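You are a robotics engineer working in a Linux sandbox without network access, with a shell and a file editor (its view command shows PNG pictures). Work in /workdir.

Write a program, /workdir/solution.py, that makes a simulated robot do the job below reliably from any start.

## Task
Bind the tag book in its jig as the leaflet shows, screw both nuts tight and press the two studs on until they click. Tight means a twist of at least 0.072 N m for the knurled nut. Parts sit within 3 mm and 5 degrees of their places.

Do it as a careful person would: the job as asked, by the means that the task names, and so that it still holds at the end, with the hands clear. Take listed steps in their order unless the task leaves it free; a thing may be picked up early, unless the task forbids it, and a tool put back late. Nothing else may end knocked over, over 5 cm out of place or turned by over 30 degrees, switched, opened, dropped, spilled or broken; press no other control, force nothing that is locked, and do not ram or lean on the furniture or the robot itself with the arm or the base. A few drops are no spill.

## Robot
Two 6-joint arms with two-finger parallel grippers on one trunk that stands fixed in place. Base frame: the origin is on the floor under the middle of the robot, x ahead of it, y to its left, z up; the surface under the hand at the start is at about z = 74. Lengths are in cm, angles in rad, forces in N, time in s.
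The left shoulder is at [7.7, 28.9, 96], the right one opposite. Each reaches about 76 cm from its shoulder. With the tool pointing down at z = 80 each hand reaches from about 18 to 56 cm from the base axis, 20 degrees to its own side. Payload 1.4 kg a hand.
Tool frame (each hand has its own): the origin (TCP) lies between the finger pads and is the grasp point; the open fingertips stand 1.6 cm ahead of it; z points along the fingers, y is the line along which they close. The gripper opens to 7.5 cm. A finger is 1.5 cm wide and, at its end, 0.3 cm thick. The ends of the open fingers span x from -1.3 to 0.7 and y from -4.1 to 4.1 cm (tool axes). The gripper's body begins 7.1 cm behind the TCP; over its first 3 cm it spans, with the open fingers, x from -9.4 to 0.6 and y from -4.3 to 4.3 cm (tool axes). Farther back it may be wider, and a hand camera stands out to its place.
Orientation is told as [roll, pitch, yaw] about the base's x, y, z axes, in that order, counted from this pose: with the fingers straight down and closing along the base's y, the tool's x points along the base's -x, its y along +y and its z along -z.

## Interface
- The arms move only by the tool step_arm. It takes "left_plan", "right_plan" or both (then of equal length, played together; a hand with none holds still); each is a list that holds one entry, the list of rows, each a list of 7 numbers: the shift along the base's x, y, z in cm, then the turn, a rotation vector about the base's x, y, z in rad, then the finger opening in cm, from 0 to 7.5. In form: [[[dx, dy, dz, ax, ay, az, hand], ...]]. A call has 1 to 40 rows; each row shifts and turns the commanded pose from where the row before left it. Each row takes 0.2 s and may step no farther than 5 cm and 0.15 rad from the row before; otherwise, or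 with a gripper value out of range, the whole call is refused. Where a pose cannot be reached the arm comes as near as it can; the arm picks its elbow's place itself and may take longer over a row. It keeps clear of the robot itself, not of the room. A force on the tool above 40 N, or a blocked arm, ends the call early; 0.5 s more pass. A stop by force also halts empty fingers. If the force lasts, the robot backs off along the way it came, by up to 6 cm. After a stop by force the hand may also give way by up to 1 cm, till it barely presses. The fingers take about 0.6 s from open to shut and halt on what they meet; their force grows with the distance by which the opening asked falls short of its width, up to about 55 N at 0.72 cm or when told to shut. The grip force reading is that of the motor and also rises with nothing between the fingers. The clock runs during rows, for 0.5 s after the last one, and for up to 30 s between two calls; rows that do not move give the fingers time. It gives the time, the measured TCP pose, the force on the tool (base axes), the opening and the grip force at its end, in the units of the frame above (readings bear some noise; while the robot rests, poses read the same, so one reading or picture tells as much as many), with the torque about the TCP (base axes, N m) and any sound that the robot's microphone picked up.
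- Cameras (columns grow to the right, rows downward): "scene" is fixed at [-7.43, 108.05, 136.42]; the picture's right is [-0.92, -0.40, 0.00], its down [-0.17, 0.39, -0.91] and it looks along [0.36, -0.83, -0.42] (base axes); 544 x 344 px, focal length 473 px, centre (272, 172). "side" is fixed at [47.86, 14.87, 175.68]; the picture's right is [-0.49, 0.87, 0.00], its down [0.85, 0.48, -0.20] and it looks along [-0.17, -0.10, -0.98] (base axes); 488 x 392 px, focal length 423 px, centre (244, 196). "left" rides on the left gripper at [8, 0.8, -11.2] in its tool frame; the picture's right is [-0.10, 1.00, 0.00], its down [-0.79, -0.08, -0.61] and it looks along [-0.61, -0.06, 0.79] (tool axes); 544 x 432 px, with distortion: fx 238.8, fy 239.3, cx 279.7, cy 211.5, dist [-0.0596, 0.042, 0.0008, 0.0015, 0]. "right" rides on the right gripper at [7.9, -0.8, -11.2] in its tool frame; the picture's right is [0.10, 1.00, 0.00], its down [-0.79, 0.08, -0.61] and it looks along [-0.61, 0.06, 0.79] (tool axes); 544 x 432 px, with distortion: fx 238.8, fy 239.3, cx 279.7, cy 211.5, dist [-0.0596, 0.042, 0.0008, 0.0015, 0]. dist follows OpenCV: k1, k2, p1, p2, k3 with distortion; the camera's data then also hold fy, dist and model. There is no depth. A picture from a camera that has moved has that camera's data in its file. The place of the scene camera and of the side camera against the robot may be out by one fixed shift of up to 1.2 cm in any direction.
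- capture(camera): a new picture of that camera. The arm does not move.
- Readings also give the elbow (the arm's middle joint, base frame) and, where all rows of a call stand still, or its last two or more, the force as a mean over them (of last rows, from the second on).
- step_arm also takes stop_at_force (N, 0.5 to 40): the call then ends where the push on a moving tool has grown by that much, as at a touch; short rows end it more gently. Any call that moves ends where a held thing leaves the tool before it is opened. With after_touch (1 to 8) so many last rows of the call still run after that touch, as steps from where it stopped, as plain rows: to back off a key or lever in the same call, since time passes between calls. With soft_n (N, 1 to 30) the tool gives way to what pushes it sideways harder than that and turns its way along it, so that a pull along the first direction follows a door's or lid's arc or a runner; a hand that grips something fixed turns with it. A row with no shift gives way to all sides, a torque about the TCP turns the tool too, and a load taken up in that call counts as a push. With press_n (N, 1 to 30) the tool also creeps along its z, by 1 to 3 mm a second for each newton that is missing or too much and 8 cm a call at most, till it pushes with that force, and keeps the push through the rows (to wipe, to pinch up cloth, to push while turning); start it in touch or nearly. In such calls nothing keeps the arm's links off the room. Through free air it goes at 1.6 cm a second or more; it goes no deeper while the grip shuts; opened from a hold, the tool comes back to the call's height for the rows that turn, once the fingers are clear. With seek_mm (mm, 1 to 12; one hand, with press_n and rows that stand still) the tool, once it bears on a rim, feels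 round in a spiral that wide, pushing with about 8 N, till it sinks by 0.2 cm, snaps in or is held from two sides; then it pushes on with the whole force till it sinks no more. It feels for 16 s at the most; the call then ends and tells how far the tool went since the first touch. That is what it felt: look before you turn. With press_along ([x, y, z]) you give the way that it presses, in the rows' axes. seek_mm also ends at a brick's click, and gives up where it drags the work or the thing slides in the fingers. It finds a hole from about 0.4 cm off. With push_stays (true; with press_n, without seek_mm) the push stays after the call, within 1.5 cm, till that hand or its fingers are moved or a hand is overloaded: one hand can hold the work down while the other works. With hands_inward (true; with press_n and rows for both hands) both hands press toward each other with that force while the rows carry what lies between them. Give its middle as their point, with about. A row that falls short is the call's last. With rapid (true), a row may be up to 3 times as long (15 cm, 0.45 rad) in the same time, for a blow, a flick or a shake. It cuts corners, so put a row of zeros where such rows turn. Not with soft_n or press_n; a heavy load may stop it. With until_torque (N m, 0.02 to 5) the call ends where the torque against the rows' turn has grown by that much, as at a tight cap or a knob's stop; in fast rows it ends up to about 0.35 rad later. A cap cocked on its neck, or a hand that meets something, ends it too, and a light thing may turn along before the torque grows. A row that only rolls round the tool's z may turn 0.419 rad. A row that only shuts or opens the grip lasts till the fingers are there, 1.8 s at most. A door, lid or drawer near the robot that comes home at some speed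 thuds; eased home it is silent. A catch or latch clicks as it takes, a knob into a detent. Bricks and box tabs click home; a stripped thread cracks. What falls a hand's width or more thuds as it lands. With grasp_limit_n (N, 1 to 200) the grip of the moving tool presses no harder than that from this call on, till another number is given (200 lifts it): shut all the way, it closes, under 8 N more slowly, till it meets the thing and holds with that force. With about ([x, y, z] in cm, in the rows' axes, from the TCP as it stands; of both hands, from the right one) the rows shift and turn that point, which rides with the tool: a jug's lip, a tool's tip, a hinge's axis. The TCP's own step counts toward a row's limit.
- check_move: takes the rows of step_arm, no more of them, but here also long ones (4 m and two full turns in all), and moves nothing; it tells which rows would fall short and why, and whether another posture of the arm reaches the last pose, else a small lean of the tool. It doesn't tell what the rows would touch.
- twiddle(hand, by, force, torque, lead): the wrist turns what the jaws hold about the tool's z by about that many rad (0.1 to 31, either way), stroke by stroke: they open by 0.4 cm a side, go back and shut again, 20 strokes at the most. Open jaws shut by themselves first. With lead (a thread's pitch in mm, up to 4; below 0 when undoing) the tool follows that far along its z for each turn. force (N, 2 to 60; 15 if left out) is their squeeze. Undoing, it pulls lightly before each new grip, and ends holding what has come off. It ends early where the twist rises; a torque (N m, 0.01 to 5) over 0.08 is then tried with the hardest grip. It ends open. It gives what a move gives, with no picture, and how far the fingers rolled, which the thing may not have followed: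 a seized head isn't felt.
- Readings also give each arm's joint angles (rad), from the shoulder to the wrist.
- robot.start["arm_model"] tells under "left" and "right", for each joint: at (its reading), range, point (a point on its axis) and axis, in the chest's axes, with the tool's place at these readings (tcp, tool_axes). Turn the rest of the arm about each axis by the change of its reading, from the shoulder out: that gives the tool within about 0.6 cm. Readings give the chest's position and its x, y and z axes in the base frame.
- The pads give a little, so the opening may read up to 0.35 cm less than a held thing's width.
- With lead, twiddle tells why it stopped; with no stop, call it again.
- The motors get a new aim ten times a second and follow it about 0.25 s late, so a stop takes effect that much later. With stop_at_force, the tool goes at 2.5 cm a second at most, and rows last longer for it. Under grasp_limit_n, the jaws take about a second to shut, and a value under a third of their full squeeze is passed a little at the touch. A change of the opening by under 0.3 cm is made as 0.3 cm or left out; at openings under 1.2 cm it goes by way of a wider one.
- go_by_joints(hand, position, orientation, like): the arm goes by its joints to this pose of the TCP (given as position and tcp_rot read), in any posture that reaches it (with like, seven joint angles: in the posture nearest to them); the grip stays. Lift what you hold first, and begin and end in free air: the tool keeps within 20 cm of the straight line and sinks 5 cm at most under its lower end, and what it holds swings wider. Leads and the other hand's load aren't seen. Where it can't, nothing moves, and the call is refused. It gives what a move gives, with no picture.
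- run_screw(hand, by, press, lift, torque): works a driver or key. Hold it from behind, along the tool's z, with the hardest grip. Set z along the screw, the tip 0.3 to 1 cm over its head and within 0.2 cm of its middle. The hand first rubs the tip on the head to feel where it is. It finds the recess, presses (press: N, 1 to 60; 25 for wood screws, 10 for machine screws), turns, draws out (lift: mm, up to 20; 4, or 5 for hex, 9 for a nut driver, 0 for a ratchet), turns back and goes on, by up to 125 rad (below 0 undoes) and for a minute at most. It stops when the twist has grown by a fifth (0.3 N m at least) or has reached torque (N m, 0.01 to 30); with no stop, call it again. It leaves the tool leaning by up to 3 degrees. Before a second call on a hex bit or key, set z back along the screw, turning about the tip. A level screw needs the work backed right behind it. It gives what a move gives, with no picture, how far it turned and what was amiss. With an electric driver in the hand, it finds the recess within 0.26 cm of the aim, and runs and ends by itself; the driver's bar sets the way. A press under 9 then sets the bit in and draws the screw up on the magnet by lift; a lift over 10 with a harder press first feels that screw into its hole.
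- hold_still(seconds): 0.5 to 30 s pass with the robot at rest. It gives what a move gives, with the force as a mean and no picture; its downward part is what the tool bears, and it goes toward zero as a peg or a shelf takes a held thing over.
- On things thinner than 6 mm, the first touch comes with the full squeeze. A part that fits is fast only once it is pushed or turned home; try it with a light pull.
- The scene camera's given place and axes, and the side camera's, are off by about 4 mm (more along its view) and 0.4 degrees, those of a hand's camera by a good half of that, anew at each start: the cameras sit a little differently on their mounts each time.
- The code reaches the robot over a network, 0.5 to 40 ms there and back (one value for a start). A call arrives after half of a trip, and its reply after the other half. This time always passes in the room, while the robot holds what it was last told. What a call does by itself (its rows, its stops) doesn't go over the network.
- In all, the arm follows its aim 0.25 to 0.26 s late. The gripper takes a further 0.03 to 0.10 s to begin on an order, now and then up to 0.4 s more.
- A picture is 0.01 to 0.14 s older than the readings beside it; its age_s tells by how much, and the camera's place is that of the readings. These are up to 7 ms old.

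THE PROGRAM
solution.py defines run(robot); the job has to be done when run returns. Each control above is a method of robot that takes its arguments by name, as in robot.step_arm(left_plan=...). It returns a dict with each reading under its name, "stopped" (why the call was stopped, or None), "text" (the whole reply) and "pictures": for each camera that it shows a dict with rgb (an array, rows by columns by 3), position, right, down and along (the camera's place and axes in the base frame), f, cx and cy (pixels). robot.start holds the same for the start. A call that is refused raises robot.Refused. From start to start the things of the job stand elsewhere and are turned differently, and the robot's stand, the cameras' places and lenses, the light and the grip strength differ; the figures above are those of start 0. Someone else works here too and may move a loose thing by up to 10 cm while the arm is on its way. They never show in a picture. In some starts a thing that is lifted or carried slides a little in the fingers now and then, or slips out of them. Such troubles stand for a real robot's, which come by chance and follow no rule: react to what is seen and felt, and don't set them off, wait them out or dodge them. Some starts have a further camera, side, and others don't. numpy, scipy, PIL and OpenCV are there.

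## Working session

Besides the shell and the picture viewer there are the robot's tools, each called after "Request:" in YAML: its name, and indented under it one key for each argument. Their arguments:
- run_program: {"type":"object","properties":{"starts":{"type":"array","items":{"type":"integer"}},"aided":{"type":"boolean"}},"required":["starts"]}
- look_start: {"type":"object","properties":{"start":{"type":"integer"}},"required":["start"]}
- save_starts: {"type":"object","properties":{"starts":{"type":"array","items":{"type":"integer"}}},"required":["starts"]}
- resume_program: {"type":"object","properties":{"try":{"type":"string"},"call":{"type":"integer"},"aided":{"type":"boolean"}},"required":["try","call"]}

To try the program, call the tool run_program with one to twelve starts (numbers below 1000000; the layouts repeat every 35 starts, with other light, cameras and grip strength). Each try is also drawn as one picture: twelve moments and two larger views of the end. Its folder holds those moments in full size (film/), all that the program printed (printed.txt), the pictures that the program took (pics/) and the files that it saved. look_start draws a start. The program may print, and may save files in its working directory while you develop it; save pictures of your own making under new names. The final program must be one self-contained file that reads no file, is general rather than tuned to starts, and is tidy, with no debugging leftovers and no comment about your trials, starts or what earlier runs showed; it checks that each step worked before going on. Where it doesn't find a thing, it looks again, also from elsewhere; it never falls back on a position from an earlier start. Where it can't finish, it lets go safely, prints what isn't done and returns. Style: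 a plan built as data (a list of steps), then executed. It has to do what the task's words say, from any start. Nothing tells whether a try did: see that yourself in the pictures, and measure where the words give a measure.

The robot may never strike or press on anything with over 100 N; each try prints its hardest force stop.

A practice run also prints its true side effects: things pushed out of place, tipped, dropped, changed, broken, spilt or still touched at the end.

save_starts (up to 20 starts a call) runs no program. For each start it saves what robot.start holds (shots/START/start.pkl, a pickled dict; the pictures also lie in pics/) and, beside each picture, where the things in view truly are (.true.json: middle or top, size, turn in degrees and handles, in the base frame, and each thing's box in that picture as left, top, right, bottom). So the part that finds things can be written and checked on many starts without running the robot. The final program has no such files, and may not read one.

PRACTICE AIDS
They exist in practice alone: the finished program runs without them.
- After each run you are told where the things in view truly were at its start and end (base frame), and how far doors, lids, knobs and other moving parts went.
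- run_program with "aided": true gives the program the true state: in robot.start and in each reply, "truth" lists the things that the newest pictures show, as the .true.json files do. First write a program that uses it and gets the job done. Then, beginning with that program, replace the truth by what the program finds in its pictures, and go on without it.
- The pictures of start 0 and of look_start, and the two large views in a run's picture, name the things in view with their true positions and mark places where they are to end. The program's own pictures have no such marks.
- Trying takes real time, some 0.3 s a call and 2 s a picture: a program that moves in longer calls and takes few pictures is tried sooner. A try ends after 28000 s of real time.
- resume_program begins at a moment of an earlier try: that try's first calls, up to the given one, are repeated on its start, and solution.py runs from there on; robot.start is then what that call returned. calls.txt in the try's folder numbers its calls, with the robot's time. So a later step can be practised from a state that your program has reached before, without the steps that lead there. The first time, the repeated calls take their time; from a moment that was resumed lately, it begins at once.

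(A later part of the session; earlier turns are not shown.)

```bash
cd /workdir; cat src/50_hand.py
```

```text
# ---------------------------------------------------------------- hands

TRAVEL = PLATE + 10                     # the tool's least height on its way from place to place
LOOSELY = [2, 2, 2, 0.08, 0.08, 0.08]   # how far the jig may be from where a first look puts it
LEVEL = [0.002] * 3                     # how far a round part may be turned from upright
PLACE_ERROR = 0.5                       # of the tool's place as it is read
JOINT_ERRORS = [0.012, 0.025, 0.03, 0.04, 0.04, 0.05]


class Hand(Arm):
    """An arm with its camera, whose true place on the hand comes from where it sees the fingers."""

    def __init__(self, robot, side):
        super().__init__(robot, side)
        data = robot.start["pictures"][side]
        axes = Rotation.from_matrix(np.transpose([data["right"], data["down"], data["along"]])).as_matrix()
        drawn = inverse(frame(data["position"], axes)) @ self.pose
        self.mount = inverse(Picture(data).fit(Fingers(self.opening), drawn, [0.25] * 3 + [0.004] * 3, 12).pose)
        self.outward = 1 if side == "left" else -1
        self.home = self.jig = None                         # the jig's pose as first and as last seen by this hand
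        self.table_tint = None
        self.strain = 0.0                                   # how far plans may eat into the joints' spare room
        self.load = self.held = None                        # the kind in the fingers and its pose in the tool's frame
        self.grasp = self.source = None                     # the grasp that was meant, and where the part lay
        self.engaged = False                                # whether that part is on its post or pin

    def look(self):
        picture = Picture(self.robot.capture(camera=self.side)["pictures"][self.side], self.pose @ self.mount)
        picture.blank_gripper(self.mount, self.opening)
        picture.table_tint = self.table_tint
        return picture

    # ---- getting about

    def rise(self, height=TRAVEL):
        if self.pose[2, 3] < height - 1:
            self.slide(shifted(self.pose, (height - self.pose[2, 3]) * Z), speed=2.5)

    def travel(self, pose, **options):
        """Go up, across and down to a pose."""
        if np.linalg.norm(difference(pose, self.pose) * [1, 1, 0.2, 5, 5, 5]) < 1 and not options:
            return self.slide(pose)
        self.rise()
        self.swing(shifted(pose, max(0, TRAVEL - pose[2, 3]) * Z), **options)
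        if pose[2, 3] < TRAVEL:
            self.slide(pose)

    def stand_at(self, position, yaw, tilt):
        """Go to a viewpoint, or to the nearest one in reach."""
        pose = frame(position, attitude(np.radians(yaw), np.radians(tilt)))
        ring = self.points[0] + 35 * unit((pose[:3, 3] - self.points[0]) * [1, 1, 0])
        choices = [shifted(pose, share * (ring - pose[:3, 3]) * [1, 1, 0]) for share in np.arange(0, 0.8, 0.05)]
        self.travel(max(choices, key=lambda choice: min(self.room(choice), 0)), grip=OPEN)

    def park(self):
        position = [28, 42, 95] if self.side == "left" else [30, -32, 95]
        if np.linalg.norm(self.pose[:3, 3] - position) > 4:
            self.travel(frame(position, DOWN))
            self.relax()

    def clears(self, points, poses, margin, table, trays):
        """Whether these points of the tool keep off the leaflet, off the book by a margin, and so high above the
        jig's plate where they are over the table or the trays."""
        x, y, z = np.vstack([carry(inverse(self.jig) @ pose, points) for pose in poses]).T
        aside = np.abs(y - BINDING_JIG.middle[1])
        over_book = np.maximum(np.abs(x) - WIDTH / 2, aside - LENGTH / 2) < margin
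        return np.all((z > np.where(over_book, POST_TOP + 1, np.where(aside < 12.5, table, trays))) & (x < 12 + 0.3 * z))

    def can_work(self, *poses):
        """Whether the tool reaches these poses from above, with its camera and body clear."""
        return self.clears(HULL, poses, 1.7, 0.7, 1.0) and self.room(*poses) > -self.strain

    def facing(self, position):
        """The upright pose at a position that is turned the way the arm reaches there."""
        return upright(position, np.arctan2(*(position - self.points[0])[1::-1]))

    def workable(self, kind, pose, grasp, trays=0.5):
        """The pose, or one in which the part looks the same, that the grasp can be used at; else None."""
        if kind.round:
            twins = [self.facing(pose[:3, 3]) @ upright((0, 0, 0), turn) for turn in np.radians([0, -25, 25, -50, 50])]
        else:
            twins = [pose @ upright((0, 0, 0), turn) for turn in ((0, np.pi) if kind is SPACER_BAR else (0,))]
        return next((twin for twin in twins if self.clears(OPEN_FINGERS, [twin @ grasp], 0.6, 0.05, trays)
                     and self.can_work(twin @ grasp, shifted(twin @ grasp, 1.5 * Z))), None)

    # ---- finding the jig

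    def spot_jig(self):
        """Look for the jig from one place after the other. Yields each fit with its picture."""
        for x, y in ((40, 2), (48, 8), (34, -6), (44, 14), (42, -4)):
            self.stand_at([x, y * self.outward, 101], 0, -12)
            picture = self.look()
            if self.home is None:
                self.table_tint = picture.table_tint = picture.common_tint((28, 64, -48, 48))
            for fit in picture.search(BINDING_JIG, (25, 75, -35, 35), PLATE)[:1]:
                flipped = self.home is not None and fit.pose[:3, 0] @ self.home[:3, 0] < 0
                pose = fit.pose @ upright(2 * BINDING_JIG.middle, np.pi) if flipped else fit.pose
                yield picture.fit(JIG, pose, LOOSELY, 5, tries=24), picture

    def find_jig(self):
        """Find the jig; the first time, also the errors of the joint readings from how it looks from three sides."""
        for fit, picture in self.spot_jig():
            self.jig = upright(fit.pose[:3, 3], yaw_of(fit.pose))
            if self.home is not None:
                return
            if self.calibrate([(self.links, inverse(picture.camera) @ fit.pose, fit.information)]):
                self.home = self.jig
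                return
            self.offsets, self.shift = np.zeros(6), np.zeros(3)
        raise Interrupted(f"the {self.side} camera does not find the jig")

    def calibrate(self, views):
        misfit = self.adjust(views)
        for yaw, tilt, offset in ((0, -20, [-1, 2, 13]), (-45, -25, [-2, 3, 12]), (-85, -30, [-2, 5, 12])):
            self.stand_at(carry(self.jig, BINDING_JIG.middle) + offset * np.array([1, self.outward, 1]),
                          yaw * self.outward, tilt)
            picture = self.look()
            fit = picture.fit(JIG, self.jig, LOOSELY, 24, tries=24)
            if fit.backed > SURE:
                views.append((self.links, inverse(picture.camera) @ fit.pose, fit.information))
                misfit = self.adjust(views)
        return len(views) > 2 and misfit < 2.2

    def adjust(self, views):
        """Find the joints' offsets and the level jig's pose that best explain the views. Gives the misfit."""
        floor = np.diag([0.05, 0.05, 0.05, 0.003, 0.003, 0.003]) ** 2
        whiten = [np.linalg.cholesky(np.linalg.inv(np.linalg.inv(information + np.eye(6)) + floor)).T
                  for _, _, information in views]

        def misfit(values):
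            offsets, self.shift, jig = values[:6], values[6:9], upright([*values[9:11], PLATE], values[11])
            errors = [offsets / JOINT_ERRORS, self.shift / 1.5]
            for weights, (links, pose, _) in zip(whiten, views):
                tool = self.forward(links + offsets)
                errors.append(weights @ twist_of(inverse(tool @ self.mount @ pose) @ jig))
                errors.append((difference(tool, self.forward(links))[:3] + self.shift) / PLACE_ERROR)
            return np.concatenate(errors)

        best = least_squares(misfit, np.r_[self.offsets, self.shift, self.jig[:2, 3], yaw_of(self.jig)],
                             loss="soft_l1", f_scale=2)
        self.offsets, self.shift, self.jig = best.x[:6], best.x[6:9], upright([*best.x[9:11], PLATE], best.x[11])
        return np.sqrt(np.mean(best.fun ** 2))

    # ---- taking and leaving parts

    def approach(self, kind, pose, grasp, others):
        """Hover over a part and look at it closely. Gives its pose, or that of one like it near by, or None."""
        self.travel(shifted(pose @ grasp, 3 * Z), grip=min(OPEN, kind.width + 1.9))
        picture = self.look()
        fit = picture.fit_loose(kind, pose, 16, others)
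        if fit.backed < max(kind.sure, SURE):
            x, y = carry(pose, kind.middle)[:2]
            fit = max([fit] + picture.search(kind, (x - 16, x + 16, y - 16, y + 16), pose[2, 3], others),
                      key=lambda fit: fit.backed)
        if fit.backed < 0.9 * kind.sure:
            return None
        return upright(fit.pose[:3, 3], yaw_of(pose)) if kind.round else levelled(fit.pose)

    def straddle(self, goal):
        """Bring the open fingers down to a pose."""
        above = shifted(goal, 0.7 * Z)
        self.slide(above)
        self.settle(above, 0.15, 0.3, 4)
        self.take_aim(goal, 0.07, 4)
        self.hoist(goal[2, 3])

    def gauge(self, kind, pose, others):
        """Set the fingertips on what a small part stands on, so that a picture tells how far off it is."""
        above = self.pose
        self.hoist(above[2, 3] - fingertip(above) + pose[2, 3] - 0.5)
        for _ in range(5):
            height = fingertip(self.pose)
            self.bear(above, -3 * Z)
            if fingertip(self.pose) > height - 0.1:
                break
        pose = shifted(pose, (fingertip(self.pose) - 0.06 - pose[2, 3]) * Z)
        return self.look().fit(kind.shape, pose, [0.3, 0.3, 0.035, *LEVEL], 10, others).pose

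    def take_hold(self, kind, pose, grasp, others):
        for slack in (0, 0, 0.1, 0.2):
            self.straddle(pose @ grasp)
            spread = [0.3, 0.3, 0.3, *(LEVEL if kind.round else (0.01, 0.01, 0.03))]
            if kind.round and not self.engaged:
                pose, spread = self.gauge(kind, pose, others), [0.02, 0.1, 0.1, *LEVEL]
                self.relax()
                self.settle(pose @ grasp, 0.1, 0.07, 5)
            fit = self.look().fit(kind.shape, pose, spread, 8, others)
            pose, miss = fit.pose, difference(self.pose, fit.pose @ grasp)
            if fit.backed < POSSIBLE:
                break
            if np.linalg.norm(miss[:2]) < 0.28 + slack and -0.25 - slack < miss[2] < (0.2 if kind.round else 0.48):
                self.load, self.grasp, self.source, self.held = kind, grasp, pose, inverse(self.pose) @ pose
                self.held[1, 3] = 0
                return self.shut()
        raise Interrupted(f"the {kind.name} is not between the fingers")

    def shut(self):
        self.send([], grip=0, still=3)
        self.check_grip()

    def pick(self, kind, pose, grasp, others):
        self.take_hold(kind, pose, grasp, others)
        self.rise()
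        self.check_load(self.look())

    def holds(self):
        return self.grip == 0 and self.opening > 0.2

    def check_grip(self):
        if abs(self.opening - self.load.width + 0.1) > 0.4:
            raise Interrupted(f"the {self.load.name} is not held as it should be")

    def check_load(self, picture):
        """See where the part sits in the fingers now."""
        self.check_grip()
        kind, expected = self.load, self.pose @ self.held
        if kind.round:
            near, far = [0.01, 0.1, 0.15, *LEVEL], [0.3, 0.3, 0.5, 0.1, 0.2, 0.002]
        else:
            near, far = [0.15, 0.2, 0.2, 0.05, 0.02, 0.02], [0.2, 0.7, 0.7, 0.25, 0.03, 0.03]
        fit = picture.fit(kind.shape, expected, near, 4)
        if fit.backed < (0.55 if kind.round else SURE):
            again = picture.fit(kind.shape, expected, far, 16, tries=24)
            fit = again if again.backed > 1.2 * fit.backed else fit
        if fit.backed < POSSIBLE:
            raise Interrupted(f"the {kind.name} has shifted in the fingers")
        self.held = inverse(self.pose) @ fit.pose

    def release(self):
        self.relax()
        self.send([], grip=min(OPEN, self.opening + 1.6), still=2)

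    def let_go(self):
        """Open the fingers where they are, if they hold anything, and draw them up."""
        if self.holds():
            self.release()
        self.load, self.engaged = None, False
        self.rise()

    def put(self, pose):
        """Lay the part down at a pose."""
        goal = pose @ inverse(self.held)
        goal = shifted(goal, max(0, pose[2, 3] - fingertip(goal)) * Z)
        self.travel(shifted(goal, Z))
        self.slide(shifted(goal, -0.2 * Z), speed=0.4, free=False)
        self.let_go()

    # ---- fitting a part over a post or pin

    def peck(self, goal, rubs, first=0):
        """Lower the tool through a pose; if it is held up there, push and rub. Tells whether it got through."""
        deeper = shifted(goal, -0.25 * Z)
        self.take_aim(goal)
        self.hoist(deeper[2, 3] - 0.25)
        self.rubbing = min(self.rubbing, 1.0)
        for count in range(rubs):
            if self.pose[2, 3] < deeper[2, 3]:
                break
            self.rub(deeper, np.pi / 4 + 1.18 * (first + count), 1.5 + 0.1 * count)
        miss = difference(self.pose, deeper)
        return miss[2] < 0 and np.linalg.norm(miss[:2]) < 0.5

    def correct_range(self, excess):
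        """The held part looks this much higher than it is known to be, so it lies farther along the line of sight."""
        part = self.pose @ self.held
        sight = (part - self.pose @ self.mount)[:3, 3]
        step = np.clip(0.8 * excess / -unit(sight)[2], -0.3, 0.3) * unit(sight)
        self.held = inverse(self.pose) @ shifted(part, step)

    def turn(self, pose, centre, angle, **options):
        """Turn the tool from a pose about the upright line through a centre. Gives the new pose."""
        steps = np.r_[0.5, np.ones(int(abs(angle) / 0.13)), 0.5]
        poses = [frame(centre) @ upright((0, 0, 0), share * angle) @ frame(-centre) @ pose
                 for share in np.cumsum(steps) / steps.sum()]
        path = [self.angles]
        for passed in poses:
            path.append(self.reach(passed, path[-1]))
        self.follow(path[1:], free=False, **options)
        return poses[-1]
```

```bash
cd /workdir; cat src/30_picture.py src/40_arm.py src/45_grasps.py
```

```text
# ---------------------------------------------------------------- pictures

SURE, POSSIBLE = 0.7, 0.45      # shares of an outline that a picture must back
EDGE_NOISE = 0.6        # px; covers the errors that neighbouring samples share
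WIDE, NARROW = (6, 5, 4, 3, 2.5, 2, 1.5, 1.5), (2.5, 2, 2, 1.5, 1.5)       # px searched for edges, round by round


def varied(pose, middle, twist):
    """A pose in the camera's frame, turned about its middle and moved along the line of sight to that."""
    moved = pose @ frame(middle) @ nudge(twist) @ frame(-middle)
    sight, there = unit(carry(pose, middle)), carry(moved, middle)
    return shifted(moved, sight * (sight @ there) - there)


def weighed(image, weights):
    return cv2.filter2D(image, -1, weights, borderType=cv2.BORDER_CONSTANT)


class Fit:
    """A shape's pose, with the share and the number of its edge points that the picture backs."""

    def __init__(self, pose, information=np.zeros((6, 6)), backed=0.0, count=0):
        self.pose, self.information, self.backed, self.count = pose, information, backed, count


class Picture:
    """One picture of a hand camera."""

    def __init__(self, data, camera=np.eye(4)):
        self.rgb, self.camera, self.table_tint = data["rgb"].astype(np.float32), camera, None
        self.height, self.width = self.rgb.shape[:2]
        self.focal = np.array([data["f"], data.get("fy", data["f"])])
        self.centre = np.array([data["cx"], data["cy"]]) - 0.5
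        self.distortion = np.array(data.get("dist", np.zeros(5)), float)
        self.blind = np.zeros(self.rgb.shape[:2], np.uint8)
        smooth = cv2.GaussianBlur(self.rgb, (0, 0), 0.9)
        self.slopes = cv2.Sobel(smooth, -1, 1, 0) / 8, cv2.Sobel(smooth, -1, 0, 1) / 8

    def project(self, points):
        depth = np.maximum(points[..., 2], 0.5)
        x, y = points[..., 0] / depth, points[..., 1] / depth
        k1, k2, p1, p2, k3 = self.distortion
        r = np.minimum(x * x + y * y, 3.0)
        gain = 1 + r * (k1 + r * (k2 + r * k3))
        return self.centre + self.focal * np.stack([x * gain + 2 * p1 * x * y + p2 * (r + 2 * x * x),
                                                    y * gain + p1 * (r + 2 * y * y) + 2 * p2 * x * y], -1)

    def sample(self, pixels):
        pixels = pixels.astype(np.float32)
        return cv2.remap(self.rgb, pixels[..., 0], pixels[..., 1], cv2.INTER_CUBIC, borderMode=cv2.BORDER_REPLICATE)

    def blank_gripper(self, mount, opening):
        """Mark the pixels that the hand's own fingers and body cover."""
        finger = np.vstack([FINGER[4:], FINGER[:4]])
        for points in [GRIPPER_BODY] + [finger_points(part, opening, side) for side in (-1, 1)
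                                        for part in (finger[[0, 1, 2, 3, 4, 9, 10]],
                                                     np.vstack([FINGER[[1, 2, 8, 10]], FINGER_ROOT]))]:
            pixels = self.project(carry(inverse(mount), points))
            cv2.fillConvexPoly(self.blind, cv2.convexHull(np.round(pixels).astype(np.int32)), 1)
        self.blind = cv2.dilate(self.blind, cv2.getStructuringElement(cv2.MORPH_ELLIPSE, (7, 7)))

    def shows(self, pixels, border=4):
        column, row = np.moveaxis(np.round(pixels).astype(int), -1, 0)
        inside = (column >= border) & (column < self.width - border) & (row >= border) & (row < self.height - border)
        return inside & (self.blind[row * inside, column * inside] == 0)

    def outline(self, shape, pose, others=()):
        """The shape's visible edge points, their pixels and the normals of the edges there."""
        edges = shape.edges(inverse(pose)[:3, 3], self.focal[0])
        points = carry(pose, edges[:, :3])
        pixels = self.project(points)
        seen = self.shows(pixels) & (points[:, 2] > 2)
        for other, its_pose in others:
            back = inverse(its_pose)
            seen &= ~other.hides(carry(back, points), back[:3, 3], 0.12)
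        along = self.project(points + 0.01 * edges[:, 3:] @ pose[:3, :3].T) - pixels
        return edges[seen, :3], pixels[seen], unit(along[seen])[:, ::-1] * [1, -1]

    def align(self, shape, pose, others, reach):
        """Slide the outline over the picture; gives the pose at which it lies on the strongest edges."""
        points, pixels, normals = self.outline(shape, pose, others)
        if len(points) < 12:
            return pose
        every = max(1, len(points) // 150)
        pixels, normals = pixels[::every], normals[::every]
        shifts = np.mgrid[-reach:reach + 1, -reach:reach + 1].reshape(2, -1).T
        column, row = np.moveaxis(np.round(pixels).astype(int) + shifts[:, None], -1, 0)
        column, row = np.clip(column, 0, self.width - 1), np.clip(row, 0, self.height - 1)
        across = self.slopes[0][row, column] * normals[:, :1] + self.slopes[1][row, column] * normals[:, 1:]
        strength = np.sqrt((across ** 2).sum(-1))
        scores = (strength / (strength + 6) * (1 - self.blind[row, column])).mean(1)
        scores *= 1 - 0.08 * (shifts ** 2).sum(1) / reach ** 2
        depth = carry(pose, points)[:, 2].mean()
        return shifted(pose, np.r_[shifts[scores.argmax()] * depth / self.focal, 0])

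    def edge_offsets(self, pixels, normals, reach):
        """How far along each normal the nearest clear edge lies, and whether there is one."""
        steps = np.arange(-reach - 1, reach + 1.01, 0.5)
        track = pixels[:, None] + steps[:, None] * normals[:, None]
        aside = 0.7 * normals[:, None, ::-1] * [1, -1]
        profile = (self.sample(track) + self.sample(track + aside) + self.sample(track - aside)) / 3
        slope = np.linalg.norm(profile[:, 2:] - profile[:, :-2], axis=2)
        before, here, after = slope[:, :-2], slope[:, 1:-1], slope[:, 2:]
        steps = steps[2:-2]
        worth = (here >= before) * (here >= after) * here / (here + 12) * np.exp(-0.5 * (steps / reach) ** 2)
        best = np.arange(len(pixels)), worth.argmax(1)
        fine = 0.25 * (before[best] - after[best]) / np.minimum(before[best] - 2 * here[best] + after[best], -1e-6)
        return steps[best[1]] + np.clip(fine, -0.5, 0.5), (worth[best] > 0) & (here[best] > 6)

    def refine(self, shape, pose, guess, spread, others, reaches):
        """Draw a pose, in the camera's frame, onto the picture's edges."""
        prior = np.diag(1 / np.square(spread))
        result = Fit(pose)
        for reach in reaches:
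            points, pixels, normals = self.outline(shape, pose, others)
            if len(points) < 12:
                return Fit(pose)
            offsets, clear = self.edge_offsets(pixels, normals, reach)
            rates = np.stack([((self.project(carry(pose @ nudge(1e-4 * axis), points)) - pixels) * normals).sum(1)
                              for axis in np.eye(6)], 1) / 1e-4
            astray, step = twist_of(inverse(guess) @ pose), np.zeros(6)
            for scale in (reach / 2, reach / 4, reach / 5):
                weights = clear / (1 + ((offsets - rates @ step) / scale) ** 2) ** 2 / EDGE_NOISE ** 2
                information = rates.T @ (weights[:, None] * rates)
                step = np.linalg.solve(information + prior, rates.T @ (weights * offsets) - prior @ astray)
            pose = pose @ nudge(step)
            good = clear & (np.abs(offsets - rates @ step) < 0.6)
            result = Fit(pose, information, good.mean(), int(good.sum()))
        return result

    def fit(self, shape, expected, spread, reach, others=(), tries=12):
        """Find a shape within reach pixels of its expected pose, from up to so many first guesses.
        spread: how far the pose may be out, along and about its own axes. others: (shape, pose) of what may hide it."""
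        back = inverse(self.camera)
        guess, others = back @ expected, [(other, back @ pose) for other, pose in others]
        best, dice = Fit(guess), np.random.default_rng(1)
        for count in range(tries):
            if count == 0:
                start, reaches = self.align(shape, guess, others, reach), WIDE if reach > 8 else NARROW
            elif count == 1:
                start, reaches = guess, NARROW
            elif count % 2:
                aside = np.r_[2.5 * unit(dice.normal(size=2)) * carry(best.pose, shape.middle)[2] / self.focal, 0]
                start, reaches = shifted(best.pose, aside), NARROW
            else:
                start = varied(best.pose if count % 4 else guess, shape.middle, dice.normal(size=6) * spread * 0.6)
                start, reaches = self.align(shape, start, others, min(reach, 5) if count % 4 else reach), WIDE[2:]
            fit = self.refine(shape, start, guess, spread, others, reaches)
            best = fit if fit.backed > best.backed + 0.02 else best
            if best.backed > 0.93:
                break
        best.pose = self.camera @ best.pose
        return best

    def refit(self, shape, expected, others):
        """Fit a shape that should be close to its expected pose; in doubt, look farther and longer."""
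        fit = self.fit(shape, expected, [0.5] * 3 + [0.02] * 3, 8, others)
        if fit.backed > SURE:
            return fit
        again = self.fit(shape, expected, [1.4] * 3 + [0.03] * 3, 18, others, tries=48)
        return again if again.backed > fit.backed else fit

    def tints_at(self, points):
        """The tints at a grid of points, and which of them the picture shows."""
        seen = carry(inverse(self.camera), points)
        pixels = self.project(seen)
        return tints(self.sample(pixels)), self.shows(pixels) & (seen[..., 2] > 3)

    def plan_view(self, area, height):
        """A level grid over an area (least and greatest x and y), with its tints and which of them show."""
        x, y = np.mgrid[area[0]:area[1]:CELL, area[2]:area[3]:CELL]
        points = np.stack([x, y, 0 * x + height], -1)
        return (points, *self.tints_at(points))

    def common_tint(self, area):
        """The tint of the well-lit table."""
        _, found, shown = self.plan_view(area, TABLE)
        found = found[shown]
        return np.median(found[found[:, 2] > np.median(found[:, 2])], axis=0)

    def resembles(self, kind, pose, others=()):
        """Whether enough shows of the face of a thing at this pose, and it has the tint of its kind."""
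        face = carry(pose, kind.face)
        found, shown = (row[0] for row in self.tints_at(face[None]))
        for other, its_pose in others:
            back = inverse(its_pose)
            shown &= ~other.hides(carry(back, face), carry(back, self.camera[:3, 3]), 0)
        if shown.mean() < 0.3:
            return False
        astray = np.median(found[shown], axis=0) - self.table_tint - kind.tint
        return np.all((astray > -kind.leeway - SHADOW) & (astray < kind.leeway))

    def candidates(self, kind, area, level):
        """Poses at which a face of the kind's tint stands out, the best first. A page can be as pale as the table,
        so sheets are told by their print and by the edges along their rim."""
        points, found, shown = self.plan_view(area, level + kind.height)
        shown = shown.astype(np.float32)
        alike = (kind.likeness(found - self.table_tint) * shown).astype(np.float32)
        field = edge_field(found) * cv2.erode(shown, None)
        *edges, busy = field / (field[2] + 0.001)
        best, best_yaw = np.zeros(shown.shape), np.zeros(shown.shape)
        for yaw in [0] if kind.round else np.arange(0, np.pi, 0.8 / kind.radius):
            face, band, rim = kind.stencil(yaw)
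            score = weighed(alike, face) / np.maximum(weighed(shown, face), 0.7)
            if kind.height == SHEET:
                score = np.sqrt(np.abs(score)) * sum(map(weighed, edges, rim)) * np.minimum(4 * weighed(busy, face), 1)
            else:
                score -= weighed(alike, band) / np.maximum(weighed(shown, band), 0.3)
            best_yaw, best = np.where(score > best, yaw, best_yaw), np.maximum(score, best)
        for _ in range(5):
            cell = np.unravel_index(best.argmax(), best.shape)
            if best[cell] < 0.15:
                return
            yield upright(points[cell] - kind.height * Z, best_yaw[cell])
            best[np.linalg.norm(points - points[cell], axis=-1) < max(2.5, 0.7 * kind.radius)] = 0

    def fit_loose(self, kind, expected, reach, others=(), tries=12):
        """Fit a thing that lies somewhere near its expected pose; backed is 0 if it has the wrong tint."""
        spread = [1.5, 1.5, 0.3, 0.003, 0.003, 0.003] if kind.round else [1.5, 1.5, 1, 0.05, 0.05, 0.12]
        fit = self.fit(kind.shape, expected, spread, reach, others, tries)
        fit.backed *= self.resembles(kind, fit.pose, others)
        return fit

    def search(self, kind, area, level, others=()):
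        """The fits of all things of a kind that stand in an area at about this level, the best first."""
        fits = []
        for middle in self.candidates(kind, area, level):
            best = Fit(middle @ frame(-kind.middle), backed=POSSIBLE)
            if self.resembles(kind, best.pose, others):
                for turn in (0,) if kind.round or kind is SPACER_BAR else (0, np.pi, np.pi):
                    pose = best.pose @ upright(kind.middle, turn) @ frame(-kind.middle)
                    best = max(best, self.fit_loose(kind, pose, 9, others, 7), key=lambda fit: fit.backed)
            fits.append(best)
        return sorted((fit for fit in fits if fit.backed > kind.sure), key=lambda fit: -fit.backed)


# ---------------------------------------------------------------- arms

MOVING = [0, 1, 3, 4, 5, 6]                             # the joints that exist, out of the seven readings
FRICTION = np.array([6, 3.3, 13, 10, 12, 9]) * 1e-3     # how far its aim must lead a joint to move it
LOADED = np.array([0, 0.49, 0, 0, 0, 0]) * 1e-3         # and how much farther for each cm that the arm is stretched
SAG = np.array([0, -3, -2, -1, -1, 0]) * 1e-3           # the middle of that dead band
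BACKLASH = np.array([27, 5, 0, 0, 5, 10]) * 1e-4        # how far a link trails its motor
SPARE = np.array([0.1, 0.1, 0.2, 0.09, 0.1, 0.07])      # kept free at the ends of each joint's range
STRAIGHT_ELBOW = 0.5                                    # beyond this the arm's own steering is unsteady
STIFFNESS = np.array([100, 100, 100, 7, 7, 7])          # N m per rad of lead
FINEST = np.array([1, 1, 1, 1, 1.2, 3]) * 1e-3          # smaller turns are left out
WRIST, LIFT_AND_WRIST = [3, 4, 5], [1, 3, 4, 5]
LIFT = np.eye(6)[1]                                     # a turn of the shoulder that lowers the tool
GRAIN = 0.01 * np.r_[1, 1, 1, np.radians([1, 1, 1])]    # the robot rounds each row to this
OPEN = 7.5


class Interrupted(Exception):
    """A move ended early, or what was expected is not there."""


class Arm:
    """One arm, steered joint by joint so that friction and the errors of its readings can be allowed for."""

    def __init__(self, robot, side):
        self.robot, self.side = robot, side
        model = robot.start["arm_model"][side]
        chest = frame(robot.start["chest position"], np.array(robot.start["chest axes"]).T)
        self.zero, self.limits = np.array(model["at"])[MOVING], np.array(model["range"])[MOVING].T
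        self.limits[0, 2] = STRAIGHT_ELBOW
        self.points = carry(chest, np.array(model["point"])[MOVING])
        self.axes = unit(np.array(model["axis"])[MOVING] @ chest[:3, :3].T)
        self.rest = chest @ frame(model["tcp"], Rotation.from_matrix(np.array(model["tool_axes"]).T).as_matrix())
        self.offsets = np.zeros(6)                          # true joint angles less their readings
        self.shift = np.zeros(3)                            # what is then left of the error in the tool's place
        self.links = np.array(robot.start[side + "_joint angles"])[MOVING]      # the readings, less backlash
        self.wear = np.ones(6)                              # each joint's friction as a share of the usual
        self.clicks = 0
        self.read(robot.start)
        self.aim, self.grip = self.joints.copy(), OPEN
        self.owed = np.zeros(6)                             # what rounding has left out of the rows so far
        self.rubbing = 0.8                                  # N

    def forward(self, angles, rates=False):
        link, axes, points = frame(self.shift), [], []
        for axis, point, angle in zip(self.axes, self.points, angles - self.zero):
            axes.append(link[:3, :3] @ axis)
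            points.append(carry(link, point))
            turn = rotation(angle * axis)
            link = link @ frame(point - turn @ point, turn)
        pose = link @ self.rest
        return (pose, np.vstack([np.cross(axes, pose[:3, 3] - points).T, np.transpose(axes)])) if rates else pose

    def solve(self, pose, near=None):
        """The joint angles that come nearest to a pose. Out of reach, the tool's tilt gives way first."""
        angles = np.array([self.zero[0], 0.8, 1.2, 1.0, 1.57, 0.0] if near is None else near)
        least, greatest = self.limits + self.offsets + np.outer([1, -1], SPARE / 2)
        weights = np.array([1, 1, 1, 7, 7, 7])
        for _ in range(50):
            reached, rates = self.forward(angles, True)
            error, rates = difference(pose, reached) * weights, rates * weights[:, None]
            rates = rates * np.where(rates.T @ error > 0, angles < greatest, angles > least)
            step = np.linalg.solve(rates.T @ rates + (0.05 + 12 * np.linalg.norm(error)) * np.eye(6), rates.T @ error)
            angles = np.clip(angles + step, least, greatest)
            if np.abs(step).max() < 1e-4:
                break
        return angles

    def room(self, *poses):
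        """The least angle that any joint has to spare at these poses; under -0.1 the tool falls short of one."""
        least, angles = np.inf, None
        for pose in poses:
            angles = self.solve(pose, angles)
            read, miss = angles - self.offsets, np.linalg.norm(difference(pose, self.forward(angles)))
            spare = np.minimum(read - self.limits[0], self.limits[1] - read) - SPARE
            least = min(least, spare.min() if miss < 0.005 else -0.1 - miss)
        return least

    def read(self, reply):
        """Take in a reply; its pose sharpens its coarse joint readings."""
        pose = frame(reply[self.side + "_position"] + self.shift,
                     Rotation.from_euler("xyz", reply[self.side + "_tcp_rot"]).as_matrix() @ DOWN)
        coarse = np.array(reply[self.side + "_joint angles"])[MOVING]
        reached, rates = self.forward(coarse, True)
        weights = np.array([0.1, 0.1, 0.1, 1, 1, 1])
        rates, error = rates * weights[:, None], difference(pose, reached) * weights
        self.joints = coarse + np.linalg.solve(rates.T @ rates + np.eye(6), rates.T @ error)
        self.links = np.clip(self.links, self.joints - BACKLASH, self.joints + BACKLASH)
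        self.reply, self.opening = reply, reply[self.side + "_opening"]
        self.clicks += any(sound in str(reply.get("heard")) for sound in ("snap", "click"))

    @property
    def angles(self):
        return self.links + self.offsets

    @property
    def pose(self):
        return self.forward(self.angles)

    @property
    def twist(self):
        """The torque with which the arm turns the tool clockwise, as seen from above."""
        return self.reply[self.side + "_ft_torque"][2]

    def friction(self, angles):
        return self.wear * (FRICTION + LOADED * abs(self.forward(angles, True)[1][2, 1]))

    def send(self, aims, grip=None, still=1, **options):
        """Command these motor angles one row after the other."""
        self.grip = self.grip if grip is None else grip
        poses, rows = [self.forward(aim) for aim in [self.aim, *aims]], []
        for before, after in zip(poses, poses[1:]):
            step = difference(after, before) + self.owed
            count = int(max(np.linalg.norm(step[:3]) / 4.9, np.linalg.norm(step[3:]) / 0.147)) + 1
            row = (step / count / GRAIN).round() * GRAIN
            self.owed = step - count * row
            rows += [[*row.tolist(), self.grip]] * count
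        rows += [[0, 0, 0, 0, 0, 0, self.grip]] * still
        self.aim = aims[-1] if len(aims) else self.aim
        for first in range(0, len(rows), 40):
            self.read(self.robot.step_arm(**{self.side + "_plan": [rows[first:first + 40]]}, **options))
            if self.reply["stopped"]:
                self.aim, self.owed = self.joints, np.zeros(6)
                raise Interrupted(f"the {self.side} arm stopped: {self.reply['stopped']}")

    def follow(self, path, grip=None, still=1, free=True, force=np.zeros(3), **options):
        """Lead the joints through these true angles. A long move in free air also teaches their friction."""
        began, way, aims = self.joints, np.zeros(6), []
        last = self.angles
        for angles in path:
            moves = np.abs(angles - last) > 4e-4
            way, last = np.where(moves, np.sign(angles - last), way), np.where(moves, angles, last)
            lead = SAG + way * (self.friction(angles) + BACKLASH) + self.leads_for(force, angles)
            aims.append(np.where(way, angles - self.offsets + lead, self.aim))
        self.send(aims, grip, still, **options)
        shown = self.wear * (self.aim - self.joints - SAG) * way / self.friction(self.angles)
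        self.wear += 0.08 * (np.clip(shown, 0.5, 1.5) - self.wear) * (way * (self.joints - began) > 0.02) * free

    def reach(self, pose, near=None):
        angles = self.solve(pose, near)
        if np.linalg.norm(difference(pose, self.forward(angles))[:3]) > 2:
            raise Interrupted(f"the {self.side} arm cannot reach {pose[:3, 3].round()}")
        return angles

    def shares(self, pose, turn, speed):
        """Shares of the way for each row of a move that starts and ends gently."""
        distance = np.linalg.norm(pose[:3, 3] - self.pose[:3, 3])
        count = int(1.5 * max(distance / speed, turn / 0.13)) + 2
        return (1 - np.cos(np.linspace(0, np.pi, count + 1)[1:])) / 2

    def slide(self, pose, speed=1.5, **options):
        """Move the tool along a straight line."""
        began, path = self.pose, [self.angles]
        for share in self.shares(pose, np.linalg.norm(difference(pose, began)[3:]), speed):
            path.append(self.reach(between(began, pose, share), path[-1]))
        self.follow(path[1:], **options)

    def swing(self, pose, speed=4.0, **options):
        """Move far by the joints, while the tool's height changes evenly."""
        first, last, path = self.angles, self.reach(pose), []
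        low, high = self.pose[2, 3], pose[2, 3]
        for share in self.shares(pose, np.abs(last - first).max(), speed):
            angles = first + share * (last - first)
            passed = self.forward(angles)
            path.append(self.solve(shifted(passed, (low + share * (high - low) - passed[2, 3]) * Z), angles))
        self.follow(path, **options)

    def fine_steps(self, pose, joints, height):
        """The turns of these joints that best take the tool to a pose; its tilt gives way."""
        weights = np.array([1, 1, height, 0.5, 0.5, 5])
        reached, rates = self.forward(self.angles, True)
        steps = np.zeros(6)
        steps[joints] = np.linalg.lstsq((rates * weights[:, None])[:, joints], difference(pose, reached) * weights,
                                        rcond=None)[0]
        return steps

    def step_by(self, steps):
        """One short step of the joints. Each is first loaded almost to where it starts to move."""
        steps = steps * (np.abs(steps) > FINEST)
        way = np.sign(steps)
        loaded = (self.aim - self.joints - SAG) * way
        primed = self.aim + way * np.maximum(0, 0.8 * self.friction(self.angles) - loaded)
        self.send([(self.aim + primed) / 2, primed, primed + 0.4 * steps, primed + 0.8 * steps], still=2)

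    def settle(self, pose, within=0.05, height=0.1, tries=8):
        """Creep up on a pose with the joints that move most finely."""
        for _ in range(tries):
            error = difference(pose, self.pose)
            level = abs(error[2]) < height
            if level and np.linalg.norm(error[[0, 1, 5]] * [1, 1, 4]) < within:
                return
            self.step_by(self.fine_steps(pose, WRIST, 0) if level else self.fine_steps(pose, LIFT_AND_WRIST, 0.5))

    def leads_for(self, force, angles):
        """How far their aims must lead the joints for the tool to push with this force."""
        return self.forward(angles, True)[1][:3].T @ force / 100 / STIFFNESS

    def bearing(self, pose, force):
        """Aims that press down with this force and draw the wrist toward the upright line through the pose."""
        lead = SAG + LIFT * self.friction(self.angles) + self.leads_for(force, self.angles)
        return self.joints + lead + self.fine_steps(pose, WRIST, 0)

    def bear(self, pose, force):
        aim = self.bearing(pose, force)
        self.send([(self.aim + aim) / 2, aim], still=2)

    def rub(self, pose, heading, push):
        """Bear down and rub once to and fro across the line through the pose; adapts the force to the swing."""
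        middle, way = self.bearing(pose, -push * Z), np.array([np.cos(heading), np.sin(heading), 0])
        stroke = self.leads_for(self.rubbing * way, self.angles) * [0, 0, 0, 1, 1, 1]
        stroke += self.friction(self.angles) * np.tanh(stroke / 0.007)
        self.send([middle + share * stroke for share in (0.5, 1, 1, 0, -0.5, -1, -1, 0)])
        swing = difference(pose, self.pose)[:3] @ way
        self.rubbing = np.clip(self.rubbing + 1.2 * (0.15 - max(swing, 0)), 0.3, 2)

    def relax(self):
        """Take the load off all joints."""
        self.send([self.joints + SAG], still=0)

    def landing(self, height):
        """Where the tool comes to this height if the lifting joint alone moves."""
        reached, rates = self.forward(self.angles, True)
        return self.forward(self.angles + LIFT * (height - reached[2, 3]) / rates[2, 1])

    def take_aim(self, pose, within=0.035, tries=10):
        """Turn the wrist till the lifting joint alone would land the tool on a pose. Gives the miss that is left."""
        for left in range(tries, -1, -1):
            miss = np.linalg.norm(difference(pose, self.landing(pose[2, 3]))[[0, 1, 5]] * [1, 1, 2])
            if miss < within * (2 - left / tries) or not left:
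                return miss
            self.step_by(self.fine_steps(pose, LIFT_AND_WRIST, 1) * [0, 0, 0, 1, 1, 1])

    def hoist(self, height):
        """Raise or lower the tool by the lifting joint alone; the other joints rest on their friction."""
        reached, rates = self.forward(self.angles, True)
        step = (height - reached[2, 3]) / rates[2, 1]
        loaded = self.joints + SAG + LIFT * np.sign(step) * self.friction(self.angles)
        shares = np.linspace(0, 1, 2 + int(abs(step) / 0.003))
        self.send([loaded + LIFT * share * step for share in shares], still=2)


# ---------------------------------------------------------------- grasps
# A grasp is the tool's pose in the frame of the part.

PAD = np.array([(x, 0, z) for x in np.arange(-2.5, 0.65, 0.1) for z in np.arange(-0.45, 1.6, 0.1)
                if x > -0.5 - 0.85 * (1.55 - z)])
HULL = np.array([(x, y, z) for x, z in ((9.8, -9.8), (11.3, -11.8)) for y in (-3, 0, 3)]           # the camera
                + [(x, y, -7.1) for x in (-9.4, -4.5, 0.6) for y in (-4.3, 0, 4.3)])                # the body
OPEN_FINGERS = np.array([(x, side * y, z) for side in (-1, 1) for x, y, z in (
    (-9.4, 3.75, -5.6), (-9.4, 6.75, -5.6), (-4.4, 6.75, -5.8), (0.65, 6.75, -6), (0.65, 5.5, -3.7), (-4.1, 4.5, -2.5))])


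def pinch(kind, yaw, tilt, along=0.0):
    """The grasp that centres the pads on a part, this far along it. The angles are in degrees."""
    axes = attitude(np.radians(yaw), np.radians(tilt))
    pad = PAD @ axes.T
    lift = (-0.2 if kind.height == SHEET else 0.25) - pad[:, 2].min()
    middle = pad[pad[:, 2] + lift < kind.height].mean(0)
    return frame([-middle[0], along - middle[1], lift], axes)


def fitting_grasps(kind):
    """The grasps in which a part can go into the book, the best first."""
    if kind.round:
        return [pinch(kind, 0, tilt) for tilt in range(-15, -50, -5)]
    return [pinch(kind, 90 * np.sign(tilt), tilt) for tilt in (-20, -25, -30, 20, 25, 30, -35, -40, 35, -45)]


def carrying_grasps(kind):
    """The grasps in which a part can be moved from one place on the table to another."""
    tilts = (-20, -25, -15, -30, -10, -35, -40, 0, 10, 20)
    if kind.round:
        return [pinch(kind, 0, tilt) for tilt in tilts]
    return [pinch(kind, yaw, tilt, kind.middle[1]) for tilt in tilts for yaw in (90, -90)]


def fingertip(pose):
    """The height of the fingers' lowest point."""
    return carry(pose, PAD)[:, 2].min()
```

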